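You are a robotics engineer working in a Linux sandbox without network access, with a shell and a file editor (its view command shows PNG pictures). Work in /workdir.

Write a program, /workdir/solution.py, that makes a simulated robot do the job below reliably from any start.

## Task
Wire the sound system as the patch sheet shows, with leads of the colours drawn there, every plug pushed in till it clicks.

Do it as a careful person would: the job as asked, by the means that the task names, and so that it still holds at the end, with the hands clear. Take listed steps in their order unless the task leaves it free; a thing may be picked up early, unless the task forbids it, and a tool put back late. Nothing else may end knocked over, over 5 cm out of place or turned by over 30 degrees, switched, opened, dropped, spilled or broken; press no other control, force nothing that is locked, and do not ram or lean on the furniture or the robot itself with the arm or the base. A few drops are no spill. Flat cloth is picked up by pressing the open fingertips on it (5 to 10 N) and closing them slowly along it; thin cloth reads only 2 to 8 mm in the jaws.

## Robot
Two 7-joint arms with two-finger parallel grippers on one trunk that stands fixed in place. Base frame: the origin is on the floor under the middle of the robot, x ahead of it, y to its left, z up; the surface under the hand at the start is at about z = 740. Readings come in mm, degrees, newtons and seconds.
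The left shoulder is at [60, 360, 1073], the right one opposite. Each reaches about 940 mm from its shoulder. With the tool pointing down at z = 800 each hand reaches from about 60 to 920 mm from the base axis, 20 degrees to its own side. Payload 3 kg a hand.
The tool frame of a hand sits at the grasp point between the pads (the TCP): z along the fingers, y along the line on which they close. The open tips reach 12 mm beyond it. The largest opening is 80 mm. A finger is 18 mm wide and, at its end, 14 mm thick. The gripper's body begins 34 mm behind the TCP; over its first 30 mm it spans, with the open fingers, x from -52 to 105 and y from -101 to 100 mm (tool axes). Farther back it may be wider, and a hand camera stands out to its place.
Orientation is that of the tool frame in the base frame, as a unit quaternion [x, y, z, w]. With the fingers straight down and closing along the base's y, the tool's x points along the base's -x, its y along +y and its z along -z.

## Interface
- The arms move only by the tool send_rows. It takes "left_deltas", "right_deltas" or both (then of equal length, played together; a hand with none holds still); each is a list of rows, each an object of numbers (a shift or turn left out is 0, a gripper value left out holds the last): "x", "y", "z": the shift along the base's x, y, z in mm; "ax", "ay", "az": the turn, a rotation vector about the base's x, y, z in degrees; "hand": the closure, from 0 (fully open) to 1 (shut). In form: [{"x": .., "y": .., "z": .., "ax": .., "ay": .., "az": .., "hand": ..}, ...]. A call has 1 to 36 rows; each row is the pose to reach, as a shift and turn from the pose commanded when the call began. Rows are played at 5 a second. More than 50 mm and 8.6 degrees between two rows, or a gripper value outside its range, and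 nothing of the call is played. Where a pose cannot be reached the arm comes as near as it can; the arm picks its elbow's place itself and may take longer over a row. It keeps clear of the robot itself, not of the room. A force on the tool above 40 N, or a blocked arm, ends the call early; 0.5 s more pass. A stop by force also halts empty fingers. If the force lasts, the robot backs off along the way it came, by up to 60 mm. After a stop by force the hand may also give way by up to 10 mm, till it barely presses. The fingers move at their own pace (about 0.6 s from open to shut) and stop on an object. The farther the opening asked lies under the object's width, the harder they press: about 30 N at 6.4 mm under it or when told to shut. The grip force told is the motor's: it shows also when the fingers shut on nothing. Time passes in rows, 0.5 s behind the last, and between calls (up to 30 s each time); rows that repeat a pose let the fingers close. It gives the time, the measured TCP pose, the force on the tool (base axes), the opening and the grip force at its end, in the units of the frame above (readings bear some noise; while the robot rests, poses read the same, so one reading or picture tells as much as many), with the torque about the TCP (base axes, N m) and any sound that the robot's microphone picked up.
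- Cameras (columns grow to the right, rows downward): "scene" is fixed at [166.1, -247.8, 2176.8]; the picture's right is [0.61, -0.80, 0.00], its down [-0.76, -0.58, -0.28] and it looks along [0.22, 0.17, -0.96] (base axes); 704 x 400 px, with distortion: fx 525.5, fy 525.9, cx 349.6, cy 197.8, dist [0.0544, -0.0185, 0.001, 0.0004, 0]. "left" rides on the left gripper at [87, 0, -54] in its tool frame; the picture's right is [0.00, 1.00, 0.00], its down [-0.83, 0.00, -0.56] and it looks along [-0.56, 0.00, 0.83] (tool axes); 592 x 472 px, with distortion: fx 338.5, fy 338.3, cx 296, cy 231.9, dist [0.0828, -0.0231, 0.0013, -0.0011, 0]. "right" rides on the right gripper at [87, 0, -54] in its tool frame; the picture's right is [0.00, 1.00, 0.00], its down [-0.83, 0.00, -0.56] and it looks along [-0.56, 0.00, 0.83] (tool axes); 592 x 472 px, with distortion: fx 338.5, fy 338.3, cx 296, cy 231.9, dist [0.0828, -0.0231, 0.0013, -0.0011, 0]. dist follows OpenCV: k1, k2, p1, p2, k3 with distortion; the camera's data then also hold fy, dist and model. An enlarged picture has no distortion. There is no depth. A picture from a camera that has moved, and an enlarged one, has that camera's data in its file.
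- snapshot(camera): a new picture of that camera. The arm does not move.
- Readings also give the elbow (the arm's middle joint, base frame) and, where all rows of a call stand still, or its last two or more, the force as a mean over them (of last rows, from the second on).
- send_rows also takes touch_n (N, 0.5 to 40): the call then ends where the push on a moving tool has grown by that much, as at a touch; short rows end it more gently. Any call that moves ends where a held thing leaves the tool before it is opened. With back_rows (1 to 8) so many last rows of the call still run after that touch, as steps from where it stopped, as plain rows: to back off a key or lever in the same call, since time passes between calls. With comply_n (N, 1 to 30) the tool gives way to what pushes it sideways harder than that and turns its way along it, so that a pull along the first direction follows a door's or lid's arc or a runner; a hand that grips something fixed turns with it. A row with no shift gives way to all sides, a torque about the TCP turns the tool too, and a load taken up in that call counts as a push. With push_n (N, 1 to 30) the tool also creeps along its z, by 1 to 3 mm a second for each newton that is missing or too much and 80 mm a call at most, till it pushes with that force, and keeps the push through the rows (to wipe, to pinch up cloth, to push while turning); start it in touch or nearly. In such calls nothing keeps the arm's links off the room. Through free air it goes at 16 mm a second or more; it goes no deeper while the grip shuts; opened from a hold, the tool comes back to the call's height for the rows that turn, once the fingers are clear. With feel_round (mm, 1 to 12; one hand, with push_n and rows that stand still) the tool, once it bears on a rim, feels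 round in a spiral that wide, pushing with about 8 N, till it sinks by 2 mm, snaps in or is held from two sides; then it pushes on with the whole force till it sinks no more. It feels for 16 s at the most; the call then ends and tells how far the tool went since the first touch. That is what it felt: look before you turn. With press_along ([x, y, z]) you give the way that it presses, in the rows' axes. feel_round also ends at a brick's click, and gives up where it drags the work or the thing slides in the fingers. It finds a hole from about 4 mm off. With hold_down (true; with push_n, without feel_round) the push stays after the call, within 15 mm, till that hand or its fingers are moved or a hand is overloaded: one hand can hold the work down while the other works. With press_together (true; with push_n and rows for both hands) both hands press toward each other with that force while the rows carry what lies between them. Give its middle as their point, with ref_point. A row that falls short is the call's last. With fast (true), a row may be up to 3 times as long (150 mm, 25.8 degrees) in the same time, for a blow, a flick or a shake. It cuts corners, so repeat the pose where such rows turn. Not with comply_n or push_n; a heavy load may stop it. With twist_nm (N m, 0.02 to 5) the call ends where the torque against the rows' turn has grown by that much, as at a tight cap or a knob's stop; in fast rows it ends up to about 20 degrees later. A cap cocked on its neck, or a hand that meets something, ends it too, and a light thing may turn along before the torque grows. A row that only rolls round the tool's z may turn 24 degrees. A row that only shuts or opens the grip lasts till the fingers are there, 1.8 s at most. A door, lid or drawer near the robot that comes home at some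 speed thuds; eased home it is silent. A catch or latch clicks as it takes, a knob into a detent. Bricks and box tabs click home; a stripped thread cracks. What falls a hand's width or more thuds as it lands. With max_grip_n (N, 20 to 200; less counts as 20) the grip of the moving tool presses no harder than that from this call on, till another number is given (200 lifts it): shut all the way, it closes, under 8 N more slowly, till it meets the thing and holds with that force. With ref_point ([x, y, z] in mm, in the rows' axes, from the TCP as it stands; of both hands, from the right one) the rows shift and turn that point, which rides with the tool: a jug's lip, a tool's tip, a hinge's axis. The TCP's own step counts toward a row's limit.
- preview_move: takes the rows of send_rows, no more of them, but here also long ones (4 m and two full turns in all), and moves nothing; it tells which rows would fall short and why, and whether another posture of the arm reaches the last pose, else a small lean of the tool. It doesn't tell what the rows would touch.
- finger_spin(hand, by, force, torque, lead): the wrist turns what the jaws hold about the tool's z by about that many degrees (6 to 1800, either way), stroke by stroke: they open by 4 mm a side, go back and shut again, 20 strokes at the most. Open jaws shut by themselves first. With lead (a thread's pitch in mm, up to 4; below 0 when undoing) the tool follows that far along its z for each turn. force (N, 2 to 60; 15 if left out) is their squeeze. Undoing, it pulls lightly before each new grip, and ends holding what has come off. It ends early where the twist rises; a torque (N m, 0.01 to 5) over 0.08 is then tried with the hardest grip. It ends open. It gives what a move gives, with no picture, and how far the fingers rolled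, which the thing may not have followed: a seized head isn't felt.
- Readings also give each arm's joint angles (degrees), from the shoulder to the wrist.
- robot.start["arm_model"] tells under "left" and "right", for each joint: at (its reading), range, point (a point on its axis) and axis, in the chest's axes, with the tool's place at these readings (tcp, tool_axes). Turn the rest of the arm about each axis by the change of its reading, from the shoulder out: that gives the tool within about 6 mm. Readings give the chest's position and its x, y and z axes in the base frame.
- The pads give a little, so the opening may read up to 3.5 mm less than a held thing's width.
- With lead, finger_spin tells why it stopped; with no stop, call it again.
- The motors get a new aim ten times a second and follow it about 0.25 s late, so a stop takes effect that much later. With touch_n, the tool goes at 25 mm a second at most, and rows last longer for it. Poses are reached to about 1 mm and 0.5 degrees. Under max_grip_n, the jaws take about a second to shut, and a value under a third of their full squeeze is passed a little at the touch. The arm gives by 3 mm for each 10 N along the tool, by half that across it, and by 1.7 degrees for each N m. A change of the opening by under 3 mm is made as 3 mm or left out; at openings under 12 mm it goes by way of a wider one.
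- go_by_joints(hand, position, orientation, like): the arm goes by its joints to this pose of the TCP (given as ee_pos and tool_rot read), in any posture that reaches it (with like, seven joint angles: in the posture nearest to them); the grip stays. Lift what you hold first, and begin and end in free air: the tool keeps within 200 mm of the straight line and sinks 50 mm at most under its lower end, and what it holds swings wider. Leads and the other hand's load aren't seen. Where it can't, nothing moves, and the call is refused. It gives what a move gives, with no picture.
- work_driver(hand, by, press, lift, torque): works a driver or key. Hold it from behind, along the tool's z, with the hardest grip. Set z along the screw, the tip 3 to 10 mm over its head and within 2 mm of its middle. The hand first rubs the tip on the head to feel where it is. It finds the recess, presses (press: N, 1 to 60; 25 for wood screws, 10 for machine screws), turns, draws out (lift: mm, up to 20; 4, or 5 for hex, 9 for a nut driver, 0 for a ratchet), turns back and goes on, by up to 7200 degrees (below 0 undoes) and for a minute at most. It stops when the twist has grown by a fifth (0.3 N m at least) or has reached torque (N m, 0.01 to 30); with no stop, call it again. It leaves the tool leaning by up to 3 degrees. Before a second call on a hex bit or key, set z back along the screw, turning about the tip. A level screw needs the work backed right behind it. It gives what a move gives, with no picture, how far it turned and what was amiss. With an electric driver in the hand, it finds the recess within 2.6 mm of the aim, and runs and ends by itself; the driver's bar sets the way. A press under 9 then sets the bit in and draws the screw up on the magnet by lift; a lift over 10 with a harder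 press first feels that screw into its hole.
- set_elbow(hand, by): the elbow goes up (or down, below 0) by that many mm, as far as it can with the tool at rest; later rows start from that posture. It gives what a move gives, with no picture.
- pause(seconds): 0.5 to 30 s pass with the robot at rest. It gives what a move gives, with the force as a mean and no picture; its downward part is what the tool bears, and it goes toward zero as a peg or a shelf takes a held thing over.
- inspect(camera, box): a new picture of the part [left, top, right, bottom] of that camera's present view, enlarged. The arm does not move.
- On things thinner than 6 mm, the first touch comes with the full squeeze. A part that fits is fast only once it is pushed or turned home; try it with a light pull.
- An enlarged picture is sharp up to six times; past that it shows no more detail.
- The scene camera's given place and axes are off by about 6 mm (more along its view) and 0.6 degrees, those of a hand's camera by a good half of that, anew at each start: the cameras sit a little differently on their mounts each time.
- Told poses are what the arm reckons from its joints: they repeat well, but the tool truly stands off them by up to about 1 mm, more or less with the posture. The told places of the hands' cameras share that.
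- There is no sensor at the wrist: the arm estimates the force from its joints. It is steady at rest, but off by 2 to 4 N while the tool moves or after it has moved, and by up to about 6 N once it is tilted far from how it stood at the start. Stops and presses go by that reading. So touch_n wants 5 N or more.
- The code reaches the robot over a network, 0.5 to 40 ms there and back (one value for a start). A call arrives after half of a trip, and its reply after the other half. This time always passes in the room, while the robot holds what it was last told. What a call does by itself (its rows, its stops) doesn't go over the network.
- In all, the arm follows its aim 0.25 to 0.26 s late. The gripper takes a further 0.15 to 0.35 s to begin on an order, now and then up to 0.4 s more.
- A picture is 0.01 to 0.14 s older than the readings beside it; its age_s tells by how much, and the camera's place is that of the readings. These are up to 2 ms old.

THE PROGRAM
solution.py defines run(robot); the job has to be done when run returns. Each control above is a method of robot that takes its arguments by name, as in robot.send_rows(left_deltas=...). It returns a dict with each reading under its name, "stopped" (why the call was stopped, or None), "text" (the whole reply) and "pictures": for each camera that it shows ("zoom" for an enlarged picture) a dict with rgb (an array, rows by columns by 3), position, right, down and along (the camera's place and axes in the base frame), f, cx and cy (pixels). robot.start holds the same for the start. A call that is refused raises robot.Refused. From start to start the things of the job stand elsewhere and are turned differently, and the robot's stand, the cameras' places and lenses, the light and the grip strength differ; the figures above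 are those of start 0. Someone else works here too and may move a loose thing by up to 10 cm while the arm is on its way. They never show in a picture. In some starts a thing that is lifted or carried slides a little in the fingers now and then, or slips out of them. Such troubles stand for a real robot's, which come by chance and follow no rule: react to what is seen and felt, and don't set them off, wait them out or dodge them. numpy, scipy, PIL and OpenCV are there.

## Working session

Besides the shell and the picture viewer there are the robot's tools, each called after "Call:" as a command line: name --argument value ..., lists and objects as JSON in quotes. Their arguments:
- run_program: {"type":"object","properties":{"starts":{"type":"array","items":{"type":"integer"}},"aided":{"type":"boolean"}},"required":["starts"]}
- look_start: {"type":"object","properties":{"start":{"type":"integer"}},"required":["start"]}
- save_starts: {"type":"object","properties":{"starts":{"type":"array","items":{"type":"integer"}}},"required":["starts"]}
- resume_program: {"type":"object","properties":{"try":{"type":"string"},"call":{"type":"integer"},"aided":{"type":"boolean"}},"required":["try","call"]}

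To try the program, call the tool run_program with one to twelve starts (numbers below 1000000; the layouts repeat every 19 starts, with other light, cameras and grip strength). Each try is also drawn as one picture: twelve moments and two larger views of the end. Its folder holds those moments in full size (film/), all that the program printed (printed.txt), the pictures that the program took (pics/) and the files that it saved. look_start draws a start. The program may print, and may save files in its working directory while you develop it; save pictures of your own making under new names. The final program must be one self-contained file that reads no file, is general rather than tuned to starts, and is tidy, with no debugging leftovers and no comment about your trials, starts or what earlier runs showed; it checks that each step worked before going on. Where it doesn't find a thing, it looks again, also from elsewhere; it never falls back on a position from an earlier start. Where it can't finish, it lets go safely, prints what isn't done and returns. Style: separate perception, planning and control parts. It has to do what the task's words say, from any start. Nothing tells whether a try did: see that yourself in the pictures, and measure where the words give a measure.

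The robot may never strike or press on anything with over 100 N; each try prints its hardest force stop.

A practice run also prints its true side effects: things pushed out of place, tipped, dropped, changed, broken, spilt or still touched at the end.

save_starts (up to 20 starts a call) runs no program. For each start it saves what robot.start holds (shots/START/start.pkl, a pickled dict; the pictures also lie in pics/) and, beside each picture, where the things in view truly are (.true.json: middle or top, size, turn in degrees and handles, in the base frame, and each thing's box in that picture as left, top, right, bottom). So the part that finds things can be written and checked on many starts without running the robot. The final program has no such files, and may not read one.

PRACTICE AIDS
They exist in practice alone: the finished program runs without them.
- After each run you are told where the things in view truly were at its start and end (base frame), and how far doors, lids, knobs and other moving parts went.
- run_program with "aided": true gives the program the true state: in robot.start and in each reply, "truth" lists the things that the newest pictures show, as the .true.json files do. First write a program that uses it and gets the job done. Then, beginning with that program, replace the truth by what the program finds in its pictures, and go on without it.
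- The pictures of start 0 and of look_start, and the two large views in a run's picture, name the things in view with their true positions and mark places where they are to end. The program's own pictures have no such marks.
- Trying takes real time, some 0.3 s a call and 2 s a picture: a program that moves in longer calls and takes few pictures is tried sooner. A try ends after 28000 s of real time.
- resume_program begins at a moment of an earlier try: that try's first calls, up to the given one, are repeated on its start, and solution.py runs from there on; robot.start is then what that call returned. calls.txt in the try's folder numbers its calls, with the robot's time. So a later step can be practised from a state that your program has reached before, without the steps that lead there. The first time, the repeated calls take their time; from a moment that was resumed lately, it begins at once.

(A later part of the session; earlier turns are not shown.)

```bash
cd /workdir && cat src/y_arm.py && cat rp.py t13.py ev.sh build.py && ls runs/040_start21 | grep held | wc -l; ls -d runs/039_* runs/040_*
```

```text
# ----------------------------------------------------------------------------------------------
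# Control: the arms
# ----------------------------------------------------------------------------------------------

class Snagged(Exception):
    """A hand can't be moved without towing something."""


class Arms:
    """Moves the hands along straight lines and keeps the newest readings."""
    MAX_ROWS = 36
    GIVE = 0.37               # of the arm, in mm for each newton
    OUT_OF_CORDS = TABLE_Z + 255.0      # no cord that is plugged at both ends reaches the fingers here
    GENTLY = dict(stride=10.0, touch_n=7.0)
    EASY_POSTURE = [10.0, 0.0, 0.0, 130.0, 0.0, 70.0, 15.0]

    def __init__(self, robot):
        self.robot = robot
        self.reading = robot.start
        self.aim = {hand: self.pose(hand) for hand in HANDS}
        self.mount = {hand: np.zeros(6) for hand in HANDS}

    def pose(self, hand):
        return Pose(np.array(self.reading[hand + "_ee_pos"], float),
                    Rotation.from_quat(self.reading[hand + "_tool_rot"]))

    def opening(self, hand):
        return self.reading[hand + "_gripper_width"]

    def look(self, hand, box=None):
        if box is None:
            reply = self.robot.snapshot(camera=hand)
            self.truth = reply.get("truth")  #D
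            return View(reply["pictures"][hand], self.mount[hand])
        return View(self.robot.inspect(camera=hand, box=box)["pictures"]["zoom"], self.mount[hand])

    def _steps(self, hand, poses, stride):
        steps, last = [], self.aim[hand]
        for pose in poses:
            shift = pose.position - last.position
            turn = (pose.rotation * last.rotation.inv()).as_rotvec()
            count = int(np.ceil(max(np.linalg.norm(shift) / stride, np.degrees(np.linalg.norm(turn)) / 8.0, 1)))
            steps += [Pose(last.position + shift * k / count, Rotation.from_rotvec(turn * k / count) * last.rotation)
                      for k in range(1, count + 1)]
            last = pose
        return steps

    def _rows(self, hand, steps, opening):
        rows = []
        for step in steps:
            shift = step.position - self.aim[hand].position
            turn = (step.rotation * self.aim[hand].rotation.inv()).as_rotvec(degrees=True)
            rows.append({k: float(v) for k, v in zip(("x", "y", "z", "ax", "ay", "az"), (*shift, *turn))})
            if opening is not None:
                rows[-1]["hand"] = float(np.clip(1 - opening / FULL_OPENING, 0, 1))
        return rows

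    def follow(self, paths, opening=None, stride=46.0, rest=0, **options):
        """Takes each named hand through its poses. Returns whether nothing stopped them."""
        steps = {hand: self._steps(hand, poses, stride) for hand, poses in paths.items()}
        count = max(map(len, steps.values())) + rest
        steps = {hand: path + path[-1:] * (count - len(path)) for hand, path in steps.items()}
        for first in range(0, count, self.MAX_ROWS):
            parts = {hand: path[first:first + self.MAX_ROWS] for hand, path in steps.items()}
            rows = {hand + "_deltas": self._rows(hand, part, opening) for hand, part in parts.items()}
            self.reading = self.robot.send_rows(**rows, **options)
            DBG.move(self, parts, options)  #D
            for hand, part in parts.items():
                self._update_aim(hand, part[-1], self.reading["stopped"] or "push_n" in options)
            if self.reading["stopped"]:
                return False
        return True

    def _update_aim(self, hand, asked, changed):
        """Keeps track of the commanded pose, from which rows count. Under load the hand stands off it."""
        reached, force = self.pose(hand), np.array(self.reading[hand + "_force"], float)
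        load = np.linalg.norm(force)
        if changed or np.linalg.norm(reached.position - asked.position) > 1.5 + 1.6 * self.GIVE * load:
            asked = reached.shifted(-self.GIVE * force * (load > 6.0))
        self.aim[hand] = asked

    def move(self, hand, *poses, **options):
        return self.follow({hand: poses or [self.aim[hand]]}, **options)

    def drifted(self, hand):
        """Whether the first and third joints have turned far against each other."""
        angles = self.reading[hand + "_joint angles"]
        return abs(angles[0] - angles[2]) > 60

    def unwind(self, hand, pose):
        """Goes to a pose by the joints, into an easy posture. The hand must be in free air."""
        print('UNWIND', hand, self.reading[hand + "_joint angles"], self.reading["t"], self.pose(hand).position)  #D
        with contextlib.suppress(self.robot.Refused):
            self.reading = self.robot.go_by_joints(hand=hand, position=pose.position.tolist(),
                                                   orientation=pose.rotation.as_quat().tolist(), like=self.EASY_POSTURE)
            self._update_aim(hand, pose, False)
            print('   ->', self.reading[hand + "_joint angles"], (self.pose(hand).position - pose.position).round(1))  #D

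    def press(self, hand, way, force, sway=0.0, **options):
        """Presses along a level direction, circling by sway meanwhile. Returns whether something clicked."""
        here = self.aim[hand]
        ring = [here.shifted(sway * (np.cos(angle) * UP + np.sin(angle) * np.cross(UP, way)))
                for angle in np.linspace(0, 2 * np.pi, 9) if sway]
        self.move(hand, *ring, here, rest=3, push_n=force, press_along=[float(v) for v in way], **options)
        return self.heard("snap") or self.heard("click")

    def heard(self, sound):
        return sound in str(self.reading.get("heard"))

    def come_down(self, hand, pose, opening=None):
        """Lowers the hand to a pose, gently at the end. Returns whether it got there."""
        height = self.aim[hand].position[2] - pose.position[2]
        if height < 50 or self.move(hand, pose.shifted(50 * UP), opening=opening):
            self.move(hand, *(pose.shifted(rest * UP) for rest in (4.0, 2.0, 1.0, 0.0)), opening=opening, stride=5.0,
                      touch_n=9.0)
        return self.pose(hand).position[2] - pose.position[2] < 3.0

    def grip(self, hand):
        self.move(hand, opening=0.0)
        return self.opening(hand)

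    def rise(self, hand, z):
        self.move(hand, self.aim[hand].shifted(max(z - self.aim[hand].position[2], 0.0) * UP))

    def withdraw(self, hand, opening, way, lean, hues):
        """Opens the fingers a little and draws them slowly up, leaning against way, till they are free of cords.

        Once over the things they open wider, lest a plug is caught between them.
        """
        self.move(hand, self.pose(hand), opening=opening)
        out = UP - lean * way
        self.move(hand, self.aim[hand].shifted(60 * out), **self.GENTLY)
        for aside, roll in ((0.0, 36), (40.0, 45), (-80.0, 45), (110.0, 54), (-140.0, 54), (70.0, 54)):
            rest = max(self.OUT_OF_CORDS - self.aim[hand].position[2], 0.0)
            if not self.move(hand, self.aim[hand].shifted(rest * out), opening=max(opening, 50.0), **self.GENTLY):
                slack = 30 * unit(self.reading[hand + "_force"])
            elif cord_on_fingers(self.look(hand), self.pose(hand), self.opening(hand), hues):
                slack, roll = -90 * out, 66
            else:
                print('   free', cord_on_fingers.stat)  #D
                return
            print('SNAG', self.pose(hand).position, self.reading[hand + "_force"], slack)  #D
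            self.shake_off(hand, slack, aside * np.cross(UP, way), roll)
        raise Snagged(f"a cord hangs on the {hand} hand")

    def shake_off(self, hand, slack, shift, roll):
        """Gives slack to a cord that has caught on a finger's pad and rolls the open hand to both sides to drop it."""
        self.move(hand, self.aim[hand].shifted(slack), self.aim[hand].shifted(slack + shift), opening=FULL_OPENING,
                  **self.GENTLY)
        upright = self.aim[hand]
        for side in (1, -1):
            turns = Rotation.from_euler("x", side * np.arange(3.0, roll + 1, 3.0)[:, None], degrees=True)
            self.move(hand, *(Pose(upright.position, upright.rotation * turn) for turn in turns), **self.GENTLY)
            self.move(hand, upright)


import pickle,glob,sys
from viz import *
np.set_printoptions(precision=2,suppress=True,linewidth=200)
class S: pass
def get(run,n):
    if isinstance(n,int): n=glob.glob(f'/workdir/runs/{run}/d{n:03d}_*.pkl')[0]
    d=pickle.load(open(n,'rb')); s=S(); s.__dict__.update(d); s.kind=n.split('_')[-1][:-4]; s.f=n
    s.units=[Unit(*u) for u in d['units']]; s.row=Row(*d['row']); s.view=View(d['picture'],d['mount']); s.row.depth=min(s.row.depth,350.0)
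    if 'pictures' in d: s.views=[View(p,d['mount']) for p in d['pictures']]
    return s
def table_of(s):
    return map_table(s.view,s.hues,s.row,s.units,s.row.point(s.row.left(s.view.position),220,LYING_HEIGHT),(480,800),1.0)
def near_of(s):
    p=Plug(s.plug[0],s.plug[1],s.colour,s.plug[2])
    if hasattr(s,'eye'): v=View(s.eye[0]); v.position=s.eye[1]
    else: v=get(None,[g for g in sorted(glob.glob(s.f.rsplit('/',1)[0]+'/d*_scan.pkl')) if g<s.f][-1]).view
    s.relief=Relief([map_table(w,s.hues,s.row,s.units,p.point(-55)+max(s.row.before(p.point(-35))+60-s.row.depth,0)*heading(s.row.yaw),(400,400),1.0) for w in s.views])
    return Surroundings(s.relief,Lead((p,p),s.path,0,v),s.row,s.units,s.plugged)
def draw_near(s,near,scale=1.3,text=None):
    tm=s.relief.tables[-1]; boxes=[]; paths=[near.cord[:,:2]]
    reach=Reach(pickle.load(open(f"/workdir/shots/{int(s.f.split('start')[1].split('/')[0])%19}/start.pkl",'rb')))
    g,area=near.barrel_grasp(lambda g:reach.reaches(g.pose()))
    text=f'{text} a{area:.0f}'
    if area>8:
        mine=[k for k,c in s.plugged.items() if c==s.colour]
        anchor=s.units[mine[-1][0]].socket(mine[-1][1])-70*heading(s.row.yaw) if len(mine)%2 else None
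        plan=near.fetch_plan(reach,anchor,np.random.default_rng(0))
        g=plan and plan[0]
        if plan: paths.append(np.array([g.position[:2],plan[1].position[:2],near.pred])); text+=f' L{-25-g.along:.0f} z{g.position[2]-740:.0f} lift{plan[2]:.0f} c{near.cost:.0f} t{near.turn}'
    if g:
        w=g.opening/2+14; P=Plug(g.position,g.yaw,0); boxes.append(P.point([-9,11,11,-9],[-w,-w,w,w]))
        if g.hover: boxes.append(Plug(g.position+g.gate,g.yaw,0).point([-9,11,11,50,11,11,-9],[-14,-14,0,0,0,14,14]))
    pts=np.r_[near.points[near.along==-np.inf],near.cord[near.clear_views==3]]
    return draw(tm,[near.plug],paths,scale,boxes=boxes,text=text,heights=pts)
def show(run,n,scale=1.0):
    s=get(run,n)
    if s.kind in('held','seat','lift'): 
        im=np.ascontiguousarray(s.view.rgb[::-1,::-1]); cv2.putText(im,f'{run} {n}',(3,14),0,.45,(255,255,0),1); return im
    if s.kind=='close': return draw_near(s,near_of(s),text=f'{run} {n}')
    tm=table_of(s); P=[p for c in range(3) for p in tm.find_plugs(c)]
    return draw(tm,P,[l[1] for l in s.leads] if s.kind=='scan' else [],scale*0.65,text=f'{run} {n}')
if __name__=='__main__':
    ims=[];run=None
    for a in sys.argv[1:]:
        if '_' in a: run=a
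        else: ims.append(show(run,int(a)))
    sheet_of(ims,3 if len(ims)>4 else 2)
import pickle,sys,glob,cv2,numpy as np
run=sys.argv[1]
ims=[]
for n in sys.argv[2:]:
    f=glob.glob(f'runs/{run}/d{int(n):03d}_*.pkl')[0]
    d=pickle.load(open(f,'rb'))
    im=np.ascontiguousarray(d['picture']['rgb'][:,:,::-1]); cv2.putText(im,f"{n} t{d['t']}",(5,20),0,.6,(0,255,255),1); ims.append(im)
while len(ims)%2: ims.append(ims[0]*0)
cv2.imwrite('v/m.png',np.vstack([np.hstack(ims[i:i+2]) for i in range(0,len(ims),2)]))
#!/bin/bash
# ev.sh RUN [from-pattern]
grep -v "^   t\|^  \|^adjust\|^sheet\|^locate" runs/$1/log.txt | sed 's/Grasp(position=array(/G(/g; s/np.float64//g; s/gate=array//g; s/\([0-9]\.[0-9]\)[0-9]\{2,\}/\1/g; s/opening=/o/g; s/, along=/ a/g; s/, hover=/ h/g; s/, tilt=/ t/g; s/), yaw=/ y/g' | cut -c1-${2:-230}
import sys,glob,re
final='final' in sys.argv
extra=[a for a in sys.argv[1:] if a.endswith('.py')]
files=sorted(glob.glob('/workdir/src/[a-z]_*.py'))
txt=''.join(open(f).read() for f in files)
if final:
    txt=''.join(l for l in txt.splitlines(True) if not l.rstrip().endswith('#D'))
else:
    txt+='\n\n'+open('/workdir/src/dbg.py').read()+''.join(open(f).read() for f in extra)
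out='/workdir/lib.py' if 'lib' in sys.argv else '/workdir/solution.py'
open(out,'w').write(txt.rstrip()+'\n')
36
runs/039_start176
runs/039_start177
runs/039_start178
runs/039_start179
runs/039_start182
runs/039_start183
runs/039_start186
runs/039_start188
runs/039_start191
runs/039_start193
runs/039_start194
runs/039_start210
runs/040_start19
runs/040_start21
runs/040_start22
runs/040_start23
runs/040_start25
runs/040_start26
runs/040_start28
runs/040_start29
runs/040_start31
runs/040_start32
runs/040_start34
runs/040_start36
```

```bash
cd /workdir && grep -h -B0 "^HELD\|^PUSH\|^FAULT" runs/040_start21/log.txt | cut -c1-220 | head -90
```

```text
FAULT drop 2 7 [600.2 358.6 781.1] 0.0
PUSH (0, 2) False False [-68.8   4.4 -11.3] [0. 0. 0.]
--
HELD 5 [-2.3 -0.8  0. ] {'size': [16.0, 16.0, 74.0], 'yaw': -90.0, 'tilt': 90, 'foot_top_z': [777.0, 795.0]}
--
PUSH (0, 2) True True [4.  0.4 0.5] [0.   0.22 0.25]
--
HELD 8 [-2.6 -1.   1. ] {'size': [16.0, 16.0, 74.0], 'yaw': -91.0, 'tilt': 91, 'foot_top_z': [778.0, 796.0]}
--
PUSH (1, 1) True True [ 4.2  1.3 -0.4] [0.   0.87 0.07]
--
FAULT drop 9 13 [593.9 334.1 822.5] 0.0
PUSH (1, 0) False False [-78.3  55.2  29.3] [0.   0.87 0.07]
--
HELD 13 [-0.6 -0.9 -0.1] {'size': [16.0, 16.0, 74.0], 'yaw': -90.0, 'tilt': 90, 'foot_top_z': [777.0, 795.0]}
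--
PUSH (1, 0) True True [1.4 0.  0.2] [0.   0.89 0.19]
--
FAULT drop 5 11 [558.3 455.5 821. ] 0.0
PUSH (0, 1) False False [-111.3   55.9   28.6] [0.   0.89 0.19]
--
HELD 18 [ 0.8 -0.4  0.2] {'size': [16.0, 16.0, 74.0], 'yaw': -90.0, 'tilt': 90, 'foot_top_z': [776.0, 795.0]}
--
PUSH (0, 1) True True [0.5 0.6 0.1] [0.   1.21 0.24]
--
HELD 21 [-3.8 -0.6  0.3] {'size': [16.0, 16.0, 74.0], 'yaw': -90.0, 'tilt': 90, 'foot_top_z': [777.0, 794.0]}
--
PUSH (2, 0) True True [5.1 0.8 0.2] [0.   1.63 0.32]
--
HELD 24 [-3.3 -0.4 -0.5] {'size': [16.0, 16.0, 74.0], 'yaw': -90.0, 'tilt': 90, 'foot_top_z': [776.0, 795.0]}
--
PUSH (1, 2) True True [ 2.6 -0.4  0.1] [0.   1.46 0.36]
--
HELD 27 [-3.2 -0.2  0.1] {'size': [16.0, 16.0, 74.0], 'yaw': -91.0, 'tilt': 90, 'foot_top_z': [778.0, 795.0]}
--
PUSH (2, 1) True True [ 4.2 -0.4  0. ] [0.   1.25 0.38]
--
HELD 30 [-1.4 -0.7 -0.4] {'size': [16.0, 16.0, 74.0], 'yaw': -90.0, 'tilt': 91, 'foot_top_z': [777.0, 794.0]}
--
PUSH (1, 3) True True [ 2.6 -0.1  0.3] [0.   1.2  0.54]
--
FAULT slide [ 2.1 -0.   0.5] -8.4
--
HELD 33 [-1.8 -0.5  2.6] {'size': [16.0, 16.0, 74.0], 'yaw': -91.0, 'tilt': 99, 'foot_top_z': [775.0, 802.0]}
--
PUSH (1, 4) True False [ 7.5  6.6 -3.7] [0.   1.2  0.54]
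--
HELD 39 [-83.1 132.8 -37.7] {'size': [16.0, 16.0, 74.0], 'yaw': -153.0, 'tilt': 90, 'foot_top_z': [739.0, 757.0]}
--
PUSH (3, 2) True True [ 4.4 -0.1  0.1] [-0.   -0.07  0.05]
--
HELD 46 [  9.8  64.9 -32.7] {'size': [16.0, 16.0, 74.0], 'yaw': -66.0, 'tilt': 102, 'foot_top_z': [735.0, 771.0]}
--
PUSH (1, 5) True True [2.  0.3 0.2] [0.   0.06 0.12]
--
HELD 53 [ 0.6 -0.2  4.5] {'size': [16.0, 16.0, 74.0], 'yaw': -88.0, 'tilt': 100, 'foot_top_z': [775.0, 807.0]}
--
PUSH (1, 4) False False [-34.9   0.2   2.3] [0.   1.2  0.54]
--
HELD 60 [-0.8 -0.2  5.5] {'size': [16.0, 16.0, 74.0], 'yaw': -89.0, 'tilt': 101, 'foot_top_z': [776.0, 807.0]}
--
PUSH (1, 4) False False [-33.7   1.6   1.2] [0.   1.2  0.54]
--
HELD 63 [-0.6 -0.4  5.2] {'size': [16.0, 16.0, 74.0], 'yaw': -89.0, 'tilt': 102, 'foot_top_z': [776.0, 807.0]}
--
PUSH (1, 4) False False [-33.6   0.8   1.3] [0.   1.2  0.54]
--
FAULT slide [-4.1 -0.   0.4] -3.7
--
HELD 68 [-0.3 -0.6  5.5] {'size': [16.0, 16.0, 74.0], 'yaw': -90.0, 'tilt': 105, 'foot_top_z': [775.0, 810.0]}
--
PUSH (1, 4) True False [13.1 -0.8 -7.5] [0.   1.2  0.54]
--
HELD 76 [ 5.7  0.2 14.4] {'size': [16.0, 16.0, 74.0], 'yaw': -66.0, 'tilt': 121, 'foot_top_z': [771.0, 828.0]}
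--
PUSH (3, 1) True False [ 9.2  0.1 -5.7] [0.   0.06 0.12]
--
FAULT drop 6 7 [614.9  83.5 821.9] 0.0
PUSH (1, 4) False False [-55.2 -14.7  28.5] [0.   1.2  0.54]
--
HELD 92 [-0.6  0.4  2.2] {'size': [16.0, 16.0, 74.0], 'yaw': -90.0, 'tilt': 96, 'foot_top_z': [776.0, 800.0]}
--
PUSH (3, 1) True False [ 7.6  3.2 -4. ] [0.   0.06 0.12]
--
FAULT slide [-3.8  0.   2.3] -1.6
--
HELD 104 [0.1 0.  5.5] {'size': [16.0, 16.0, 74.0], 'yaw': -89.0, 'tilt': 105, 'foot_top_z': [778.0, 813.0]}
--
PUSH (1, 4) False False [-34.7   0.9   2. ] [0.   1.2  0.54]
--
```

```bash
cd /workdir && python3 t13.py 040_start21 5 24 53 68 76 92
```

```text
(no output)
```

View /workdir/v/m.png

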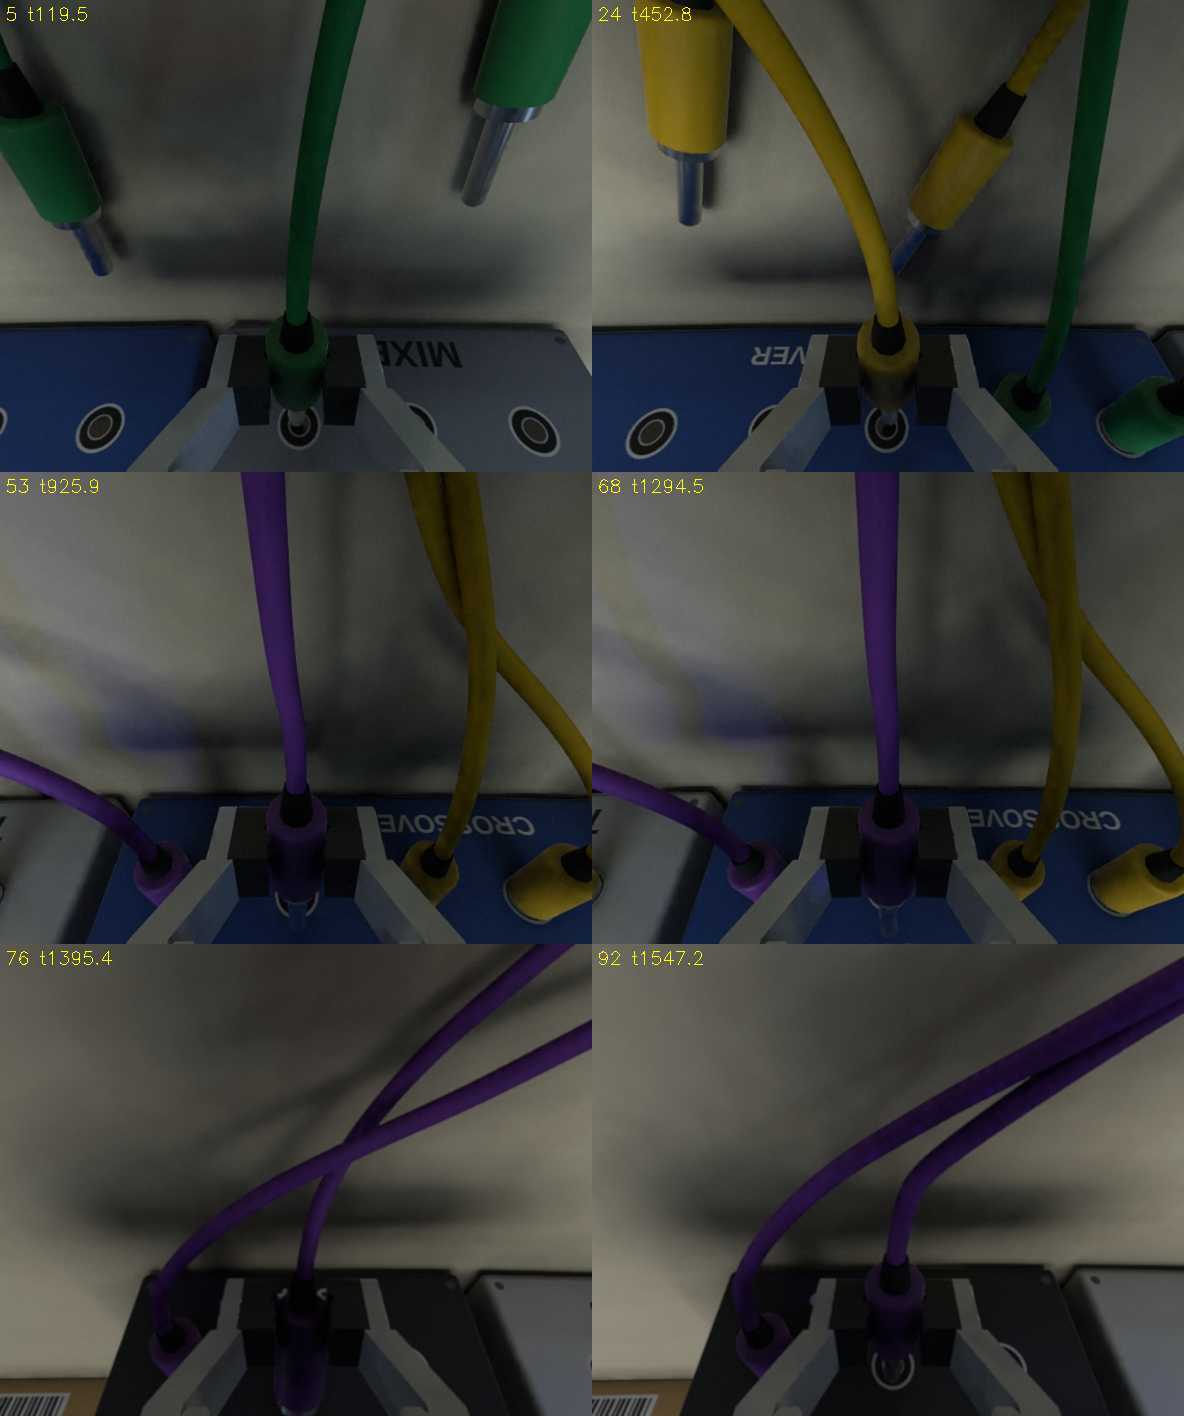

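```bash
cd /workdir && for p in 026 027 038 039; do echo $p pushes $(cat runs/${p}_*/log.txt | grep -c "^PUSH") failed $(cat runs/${p}_*/log.txt | grep "^PUSH" | grep -vc "True True") feel9 $(cat runs/${p}_*/log.txt | grep -c "feel_round': 9"); done; grep "^PUSH" runs/0{26,27,38,39}_*/log.txt | grep -v "True True"; for r in runs/0*; do n=$(grep -c "^HELD" $r/log.txt 2>/dev/null); [ "${n:-0}" -gt 0 ] && echo -n "$(basename $r):$n "; done; echo; ls runs/*/d*_held.pkl | wc -l
```

```text
026 pushes 145 failed 1 feel9 1
027 pushes 146 failed 2 feel9 2
038 pushes 145 failed 1 feel9 1
039 pushes 144 failed 0 feel9 0
runs/026_start127/log.txt:PUSH (3, 2) False False [-52.7  37.2  29.1] [ 0.03 -2.1   0.57]
runs/027_start143/log.txt:PUSH (1, 4) False False [ -52.6 -137.7   31.1] [-0.03 -1.26  0.23]
runs/027_start148/log.txt:PUSH (1, 4) False False [-34.3  -4.   -0.5] [-0.    0.98 -0.25]
runs/038_start165/log.txt:PUSH (3, 2) False False [-52.4  33.7  29.9] [-0.02  1.48 -0.11]
008_start0:12 008_start5:6 010_start0:12 010_start1:12 010_start14:11 010_start5:12 011_start1:12 011_start14:11 011_start2:12 011_start3:12 011_start4:16 011_start6:12 012_start10:12 012_start11:13 012_start12:12 012_start13:12 012_start14:12 012_start15:12 012_start16:12 012_start17:12 012_start4:12 012_start7:12 012_start8:12 012_start9:12 040_start19:16 040_start21:36 040_start22:12 040_start23:16 040_start25:35 040_start26:12 040_start28:26 040_start29:12 040_start31:12 040_start32:36 040_start34:13 040_start36:21 
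1552
```

```bash
cd /workdir && cat src/d_leads.py
```

```text
# ----------------------------------------------------------------------------------------------
# Perception: plugs and cords on the table
# ----------------------------------------------------------------------------------------------

@dataclass(eq=False)
class Plug:
    position: np.ndarray      # the barrel's middle
    yaw: float                # toward the tip
    colour: int
    score: float = 1.0

    def point(self, along, across=0.0):
        along, across = np.asarray(along, float)[..., None], np.asarray(across, float)[..., None]
        return self.position + along * heading(self.yaw) + across * heading(self.yaw + 90)

    def overlaps(self, other):
        """Whether the two would have their barrels or their boots in one place."""
        return any(np.linalg.norm((self.point(along) - other.point(along))[:2]) < gap
                   for along, gap in ((0, 14), (-20, 7)))


def seated_plug(box, index, colour):
    return Plug(box.socket(index) - SHOULDER_AT * heading(box.yaw), box.yaw, colour)


@dataclass(eq=False)
class TableMap:
    """What lies on the table, as layers that run from 0 to 1. Rows run along x, columns along y."""
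    corner: np.ndarray
    step: float
    tints: list               # a layer for each colour of lead
    dark: np.ndarray          # the plugs' black boots
    metal: np.ndarray         # their pins
    seen: np.ndarray
    beyond: np.ndarray = None     # what is past the table's edge
    view: View = None

    BARREL = grid(np.linspace(-13, 13, 9), np.linspace(-6, 6, 5))
    AROUND = np.r_[grid(np.linspace(-12, 12, 5), [-10.5, 10.5]), grid([-18.5, 18.5], [-7, -5, 5, 7])]
    COLLAR = grid([17.5, 21, 25, 29], [-2, 0, 2])
    PIN = grid(np.linspace(26, 46, 6), [-1.5, 0, 1.5])
    BOOT = grid([-18, -20, -22], [-1, 0, 1])
    CORD = grid([-28, -31, -34], [0])

    def __post_init__(self):
        self.coloured = np.max(self.tints, 0)

    def cells(self, points):
        return (np.asarray(points)[..., :2] - self.corner[:2]) / self.step

    def points(self, mask):
        return self.corner[:2] + self.step * np.argwhere(mask)

    def read(self, layer, points):
        cells = self.cells(points)
        return sample(layer, cells[..., 0], cells[..., 1])

    def as_seen(self, plug):
        """Where a raised plug shows in the map."""
        return Plug(self.view.at_height(plug.position, self.corner[2]), plug.yaw, plug.colour)

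    def lifted(self, layer, height):
        """A layer as it would lie if all that it shows were at this height over the table."""
        camera = self.view.position
        scale = (camera[2] - self.corner[2]) / (camera[2] - TABLE_Z - height)
        row, column = self.cells(camera) * (1 - scale)
        return cv2.warpAffine(layer, np.array([[scale, 0, column], [0, scale, row]]), layer.shape[::-1],
                              flags=cv2.INTER_LINEAR | cv2.WARP_INVERSE_MAP)

    def outline(self, balls):
        """The cells that these balls (x, y, z, radius) cover."""
        cover = np.zeros(self.seen.shape, np.uint8)
        for cell, radius in zip(self.cells(self.view.at_height(balls[:, :3], self.corner[2])), balls[:, 3]):
            cv2.circle(cover, (round(4 * cell[1]), round(4 * cell[0])), round(4 * radius / self.step), 1, -1, shift=2)
        return cover

    def widths(self, colour, cord):
        """How wide that colour shows across each point of a cord in space."""
        path = self.view.at_height(cord, self.corner[2])[:, :2]
        return self.read(self.tints[colour], beside(path, np.arange(-10.0, 10.1))).sum(1)

    def plug_scores(self, colour, poses):
        """How much a plug of this colour shows at each pose (x, y, yaw); 1.8 at the most."""
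        cos, sin = (f(np.radians(poses[:, 2:])) for f in (np.cos, np.sin))

        def mean(layer, spots):
            points = np.stack([poses[:, :1] + cos * spots[:, 0] - sin * spots[:, 1],
                               poses[:, 1:2] + sin * spots[:, 0] + cos * spots[:, 1]], -1)
            return self.read(layer, points).mean(1)

        own = self.tints[colour]
        barrel = 0.4 * mean(own, self.BARREL) + 0.6 * np.minimum(mean(self.coloured, self.BARREL),
                                                                 2 * mean(own, self.BARREL))
        return (barrel ** 2 - 0.4 * mean(own, self.AROUND) - 0.3 * mean(own, self.COLLAR)
                + 0.4 * mean(self.metal, self.PIN) + 0.25 * mean(self.dark, self.BOOT) - 0.1 * mean(own, self.BOOT)
                + 0.15 * mean(self.coloured, self.CORD))

    def fit_plug(self, colour, seed):
        """The likeliest plug whose barrel lies at this place."""
        poses = np.array([(*(seed + along * heading(yaw)[:2]), yaw)
                          for yaw in range(0, 360, 8) for along in range(-12, 13, 2)])
        moves = np.array(list(itertools.product((0, -1, 1, -2, 2), repeat=3)))
        for size in ([1.5, 1.5, 4], [0.7, 0.7, 2], [0.3, 0.3, 0.8], [0, 0, 0]):
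            scores = self.plug_scores(colour, poses)
            pose = poses[np.argmax(scores)]
            poses = pose + moves * size
        return Plug(np.r_[pose[:2], self.corner[2]], float(wrap(pose[2])), colour, float(scores.max()))

    def find_plugs(self, colour):
        """The plugs of a colour that show in the map, the clearest first."""
        thick = cv2.GaussianBlur(self.tints[colour], (0, 0), 4.5 / self.step)
        seeds, found, plugs = self.points(thick > 0.55)[np.argsort(-thick[thick > 0.55])], [], []
        while len(seeds):
            found.append(self.fit_plug(colour, seeds[0]))
            along, across = local(seeds, found[-1].position, found[-1].yaw)
            covered = (np.abs(along) < BARREL_HALF + 2) & (np.abs(across) < BARREL_RADIUS + 1) & (found[-1].score > 1.4)
            seeds = seeds[~covered & (np.linalg.norm(seeds - seeds[0], axis=1) > 8)]
        for plug in sorted(found, key=lambda plug: -plug.score):
            if plug.score > 1.1 and not any(plug.overlaps(other) for other in plugs):
                plugs.append(plug)
        return plugs

    def follow_cord(self, plug, others, length=520.0):
        """Follows a plug's cord, which is stiff, through its crossings.

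        Gives for each of the other plugs that it may lead to a list of (cost, path), and the best open path.
        Where that hangs over the table's edge, it is drawn straight on to the cord's full length.
        """
        stride, turns = 4.0, np.radians(np.arange(-20.0, 20.1, 2.5))
        own = cv2.GaussianBlur(self.tints[plug.colour], (0, 0), 1.2 / self.step)
        ridge = np.minimum(own / 0.8, 1.0)
        hidden = np.maximum(self.coloured - self.tints[plug.colour], ~self.seen).astype(np.float32)
        price = (3.0 * (1 - ridge) ** 2 * (1 - 0.85 * cv2.dilate(hidden, np.ones((5, 5))))).astype(np.float32)
        angle = np.radians(plug.yaw + 180 + np.array([-8.0, 0.0, 8.0]).repeat(3))
        place = plug.point(np.full(9, BOOT_END_AT), np.tile([-1.5, 0, 1.5], 3))[:, :2]
        cost, bend = np.zeros(9), np.zeros(9)
        places, parents, arrivals = [place], [], {other: [] for other in others}

        def path_to(level, index):
            path = []
            for k in range(level, -1, -1):
                path.append(places[k][index])
                index = parents[k - 1][index] if k else 0
            return np.array(path[::-1])

        open_end, hanging = 12, None
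        for level in range(1, int(length / stride)):
            parent = np.repeat(np.arange(len(cost)), len(turns))
            turn = np.tile(turns, len(cost))
            angle = angle[parent] + turn
            step = stride * np.c_[np.cos(angle), np.sin(angle)]
            place = place[parent] + step
            met = self.read(price, np.stack([place, place - step / 2], 1)).mean(1)
            cost = cost[parent] + met + 6.0 * turn ** 2 + 10.0 * (turn - bend[parent]) ** 2
            bend = 0.6 * bend[parent] + 0.4 * turn
            order = np.argsort(cost)
            order = order[cost[order] < cost[order[0]] + 14]
            keys = np.round(np.c_[place[order] / 1.5, angle[order] / 0.07]).astype(np.int64) @ [1 << 40, 1 << 20, 1]
            keep = order[np.sort(np.unique(keys, return_index=True)[1])[:900]]
            place, angle, cost, bend = place[keep], angle[keep], cost[keep], bend[keep]
            places.append(place)
            parents.append(parent[keep])
            if self.read(ridge, place[:1])[0] > 0.5 and cost[0] < 6 + 0.3 * level and level * stride < CORD_LENGTH + 50:
                open_end = max(level, open_end)
            over = (self.read(self.beyond, place) > 0.5) & (cost < min(cost[0] + 2, 6 + 0.1 * level))
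            if hanging is None and over.any() and 3 < level < CORD_LENGTH / stride:
                path = path_to(level, int(np.argmax(over)))
                rest = (CORD_LENGTH - level * stride) * unit(path[-1] - path[-3])
                hanging = resampled(np.r_[path, [path[-1] + rest]], stride)
            for other in others:
                miss = np.linalg.norm(place - other.point(BOOT_END_AT - 2)[:2], axis=1)
                skew = np.abs(wrap(np.degrees(angle) - other.yaw))
                total = np.where((miss < 5) & (skew < 35), cost + (miss / 4) ** 2 + (skew / 20) ** 2, np.inf)
                if np.isfinite(total.min()):
                    arrivals[other].append((float(total.min()), path_to(level, int(np.argmin(total)))))
        return arrivals, path_to(open_end, 0) if hanging is None else hanging


def map_table(view, hues, row, units, middle, size, step):
    """A picture laid flat on the level plane through middle and split into layers; these units are left out."""
    corner = middle - np.r_[size, 0.0] / 2
    shape = tuple(int(length / step) for length in size)
    image, seen = view.flatten(corner, [step, 0, 0], [0, step, 0], shape)
    cover = np.zeros(shape, np.uint8)
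    for box in units:
        half = box.half_width() + 3
        corners = [box.front().point(left, before, up)
                   for left in (-half, half) for before in (1.0, -400.0) for up in (0.0, UNIT_HEIGHT)]
        cells = (view.at_height(corners, corner[2]) - corner)[:, 1::-1] / step
        cv2.fillConvexPoly(cover, cv2.convexHull(cells.astype(np.int32)), 1)
    beyond = row.before(corner[:2] + step * np.moveaxis(np.indices(shape), 0, -1)) > row.depth
    seen &= (cover == 0) & ~beyond
    hue, saturation, value = hsv(cv2.GaussianBlur(balanced(image, seen), (0, 0), 0.7 / step))
    tints = []
    for tint in hues:
        near = np.clip((32 - np.abs(wrap(hue - tint))) / 12, 0, 1) * np.clip((value - 0.12) / 0.1, 0, 1) * seen
        full = max(np.percentile(np.r_[saturation[(near > 0.9) & (saturation > 0.3)], 0.5], 70), 0.45)
        tints.append((near * np.clip((saturation / full - 0.4) / 0.35, 0, 1)).astype(np.float32))
    plain = ((1 - np.max(tints, 0)) * seen).astype(np.float32)
    disc = cv2.getStructuringElement(cv2.MORPH_ELLIPSE, (int(13 / step),) * 2)
    around = cv2.morphologyEx(value, cv2.MORPH_CLOSE, disc)
    darker = (1 - value / (around + 1e-3)) * (around > 0.4)
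    dark, metal = (np.clip((darker - least) / span, 0, 1) * plain for least, span in ((0.3, 0.25), (0.04, 0.16)))
    table = TableMap(corner, step, tints, dark, metal, seen, beyond.astype(np.float32), view)
    table.image = balanced(image, seen)  #D
    return table


def seat_shift(view, hues, box, index, colour):
    """How far the plug in a socket is from where it should be, seen from above. None if no plug shows there."""
    home = seated_plug(box, index, colour)
    table = map_table(view, hues, box.front(), [], home.point(-10), (180, 150), 0.5)
    places = home.point(*grid(np.arange(-26.0, 22.1, 0.5), np.arange(-12.0, 12.1)).T)
    scores = table.plug_scores(colour, np.c_[places[:, :2], np.full(len(places), box.yaw)])
    print('   seat', index, places[np.argmax(scores)] - home.position, scores.max().round(2))  #D
    return np.median(places[scores > scores.max() - 0.01], 0) - home.position if scores.max() > 0.7 else None


def cord_on_fingers(view, pose, opening, hues):
    """Whether a cord hangs on the hand whose camera took the view, so that its colour shows on the grey fingers."""
    outward, along = grid(np.arange(1.0, 12.0), np.arange(-16.0, 7.0)).T
    across = opening / 2 + outward + 0.5 * np.maximum(-8 - along, 0)
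    faces = [pose.to_base(np.c_[np.full(len(along), 9.0), side * across, along]) for side in (-1, 1)]
    columns, rows = view.project(faces).T
    colours = sample(cv2.GaussianBlur(view.rgb, (0, 0), 2.0), rows, columns) + 1.0
    cast = np.median(colours / colours.mean(-1, keepdims=True), (0, 1))
    hue, saturation, value = hsv(colours / cast / 255)
    tinted = np.min([np.abs(wrap(hue - tint)) for tint in hues], 0) < 25
    cord_on_fingers.stat = int(np.sum(tinted & (saturation > 0.45) & (value > 0.15))), float(np.percentile((saturation*tinted)[value > 0.15], 97))  #D
    return np.sum(tinted & (saturation > 0.45) & (value > 0.15)) > 15


def cheapest_way(costs):
    """The index of the cheapest smooth way through a stack of layers of costs, one cell in each."""
    steps = grid(np.arange(-1, 2), np.arange(-2, 3))
    tolls, totals = 0.08 * (steps ** 2).sum(1), [costs[0]]
    for layer in costs[1:]:
        padded = np.pad(totals[-1], 2, constant_values=np.inf)
        arrivals = [np.roll(padded, step, (0, 1)) + toll for step, toll in zip(steps, tolls)]
        totals.append(layer + np.min(arrivals, 0)[2:-2, 2:-2])
    cells = [np.array(np.unravel_index(np.argmin(totals[-1]), totals[-1].shape))]
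    for total in totals[-2::-1]:
        near = np.clip(cells[-1] + steps, 0, np.array(total.shape) - 1)
        cells.append(near[np.argmin(total[tuple(near.T)] + tolls)])
    return np.arange(len(costs)), *np.array(cells[::-1]).T


class Relief:
    """Maps of one part of the table from three sides, joined to tell how high things are."""
    HEIGHTS = np.arange(-10.0, 59.0, 2.0)

    def __init__(self, tables):
        self.tables = tables
        self.bare = [np.clip(table.seen - table.coloured - table.dark, 0, 1) for table in tables]

    def _lifted(self, layers, height):
        return np.array([table.lifted(layer, height) for table, layer in zip(self.tables, layers)])

    def _most(self, layers, height):
        """What at least two of the maps show at one place of this height."""
        a, b, c = self._lifted(layers, height)
        return np.maximum(np.minimum(a, b), np.minimum(np.maximum(a, b), c))

    def _filled(self, layers, height):
        """The same, where the third doesn't see the bare table either."""
        return np.minimum(self._most(layers, height), 1 - self._lifted(self.bare, height).max(0))

    def lying(self):
        """The map of what lies on the table itself."""
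        tints = [np.max([self._filled(layers, height) for height in (0.0, 2.5, 5.0, 7.5)], 0)
                 for layers in zip(*(table.tints for table in self.tables))]
        dark, metal, seen = (self._most(layers, BARREL_RADIUS) for layers in zip(
            *((table.dark, table.metal, table.seen.astype(np.float32)) for table in self.tables)))
        return TableMap(self.tables[0].corner, self.tables[0].step, tints, dark, metal, seen > 0.5)

    def course(self, lead, lies_flat):
        """The lead's cord in space, as (x, y, height over the table) every 4 mm, and in how many maps it shows alone.

        From a plug that lies flat it rises only slowly, which tells it from a like cord that runs over it.
        """
        colour = lead.plugs[0].colour
        flat = np.insert(beside(resampled(lead.path, 4.0), np.arange(-4.0, 4.1)), 2, TABLE_Z + LYING_HEIGHT, axis=2)
        points = np.stack([lead.view.at_height(flat, TABLE_Z + height) for height in np.arange(2.0, 75.0, 1.5)], 2)
        heights, ceilings = points[..., 2] - TABLE_Z, 13.0 + np.arange(len(points))[:, None, None]
        misfit = 0.003 * heights + 0.1 * np.maximum(heights - ceilings, 0) * lies_flat
        for table in self.tables:
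            own = table.tints[colour]
            likely = own + 0.5 * (table.coloured - own) + 0.5 * ~table.seen
            price = 1 - cv2.GaussianBlur(likely, (0, 0), 1.5 / table.step)
            misfit += table.read(price.astype(np.float32), table.view.at_height(points, table.corner[2]))
        cord = ndimage.uniform_filter1d(points[cheapest_way(misfit)], 3, axis=0, mode="nearest")
        widths = np.sort([table.widths(colour, cord) for table in self.tables], 0)
        return cord - TABLE_Z * UP, (widths < 6.8).sum(0) * (widths[1] > 3.0)

    def others(self, plug, cord):
        """The cords and barrels but for this plug and its cord, as (x, y, height over the table)."""
        balls = [np.insert(resampled(cord, 2.0) + TABLE_Z * UP, 3, CORD_RADIUS + 3.0, axis=1)]
        barrel = plug.point(*grid(np.arange(-14.0, 14.1, 2.0), [-5.0, 0.0, 5.0]).T)[:, :2]
        balls += [np.c_[barrel, np.tile([TABLE_Z + height, 5.0], (len(barrel), 1))] for height in (3.0, 8.0, 13.0)]
        tints = list(zip(*(table.tints for table in self.tables)))
        own = tints[plug.colour]
        rest = [layer * (1 - table.outline(np.concatenate(balls))) for table, layer in zip(self.tables, own)]
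        tints[plug.colour] = rest
        filled = np.stack([np.max([self._filled(layers, height) for layers in tints], 0) > 0.5
                           for height in self.HEIGHTS], -1)
        for k in np.flatnonzero(self.HEIGHTS > 20):     # a like cord right over this one stands out in one map only
            height = self.HEIGHTS[k]
            filled[..., k] |= np.minimum(self._lifted(own, height).min(0), self._lifted(rest, height).max(0)) > 0.5
        edges = np.diff(filled.astype(np.int8), prepend=0, append=0)
        bottom, top = np.argwhere(edges > 0), np.argwhere(edges < 0)
        heights = (self.HEIGHTS[bottom[:, 2]] + self.HEIGHTS[top[:, 2] - 1]) / 2
        points = np.c_[self.tables[0].corner[:2] + self.tables[0].step * bottom[:, :2], heights]
        return points[(heights > -4) & (heights < SOCKET_HEIGHT + 6)]


def over_barrel(plug, others):
    """The stretch of a cord that shows at both ends of a barrel, but not against the barrel's like colour."""
    along, across = local(others, plug.position, plug.yaw)
    ends = [others[(side * along > 12) & (side * along < 32) & (np.abs(across) < 13) & (others[:, 2] > 9)]
            for side in (-1, 1)]
    if min(map(len, ends)) < 20:
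        return others[:0]
    return beside(resampled(np.array([np.median(end, 0) for end in ends]), 1.0), np.arange(-2.0, 2.1)).reshape(-1, 3)


@dataclass(eq=False)
class Lead:
    """Two plugs and the cord from the first to the second, as they show in the map of a view."""
    plugs: tuple
    path: np.ndarray
    cost: float
    view: View

    def reversed(self):
        return Lead(self.plugs[::-1], self.path[::-1], self.cost, self.view)


def trace_leads(table, anchors, loose):
    """The likeliest cord between every two of the plugs, and from each of them to a plug that doesn't show."""
    leads, ends = {}, anchors + loose
    for end in ends:
        arrivals, path = table.follow_cord(end, [other for other in ends if other is not end])
        yaw = yaw_of(path[-1] - path[-3])
        unseen = Plug(np.r_[path[-1], end.position[2]] - BOOT_END_AT * heading(yaw), yaw, end.colour, 0.0)
        leads[frozenset([end])] = Lead((end, unseen), path, 25.0, table.view)
        for other, routes in arrivals.items():
            stretch, spread = (1.02, 22.0) if end in anchors or other in anchors else (1.0, 10.0)
            for cost, path in routes:
                cost += 4.0 * np.log1p(((path_length(path) - stretch * CORD_LENGTH) / spread) ** 2)
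                key = frozenset((end, other))
                if key not in leads or cost < leads[key].cost:
                    leads[key] = Lead((end, other), path, cost, table.view)
    for first, second in itertools.combinations(ends, 2):
        key = frozenset((first, second))
        if key not in leads or leads[key].cost > 30.0:
            parts = leads[frozenset([first])].path, leads[frozenset([second])].path[::-1]
            leads[key] = Lead((first, second), np.concatenate(parts), 30.0, table.view)
    return leads


def pairings(ends, leads, count):
    """Every way to make count leads of the plugs; a plug may be left over as a false one."""
    if count == 0:
        yield []
    elif ends:
        yield from pairings(ends[1:], leads, count)
        for other in ends:
            for rest in pairings([end for end in ends[1:] if end is not other], leads, count - 1):
                yield [leads[frozenset((ends[0], other))]] + rest


def sort_out(table, anchors, loose, count, before):
    """Which plugs belong together. anchors are seated ends, before the plugs of the last look.

    Gives how certain the answer is, and the leads.
    """
    def price(leads):
        plugs = [plug for lead in leads for plug in lead.plugs]
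        faint = sum(max(1.4 - plug.score, 0) for plug in plugs if plug in loose)
        left_over = sum(plug.score - 1.1 for plug in loose if plug not in plugs)
        untouched = [plug for lead in leads if anchors and not set(anchors) & set(lead.plugs) for plug in lead.plugs]
        moved = sum(min([np.linalg.norm(plug.position - old.position) / 20 for old in before] + [1.5])
                    for plug in untouched)
        return sum(lead.cost for lead in leads) + 6.0 * faint + 20.0 * left_over + moved

    options = [leads for leads in pairings(anchors + loose, trace_leads(table, anchors, loose), count)
               if sum(bool(set(anchors) & set(lead.plugs)) for lead in leads) == len(anchors)]
    options.sort(key=price)
    if not options:
        return -np.inf, []
    margin = min([price(other) - price(options[0]) for other in options[1:2]] + [20.0])
    return margin - 30.0 * sum(plug.score == 0 for lead in options[0] for plug in lead.plugs), options[0]
```

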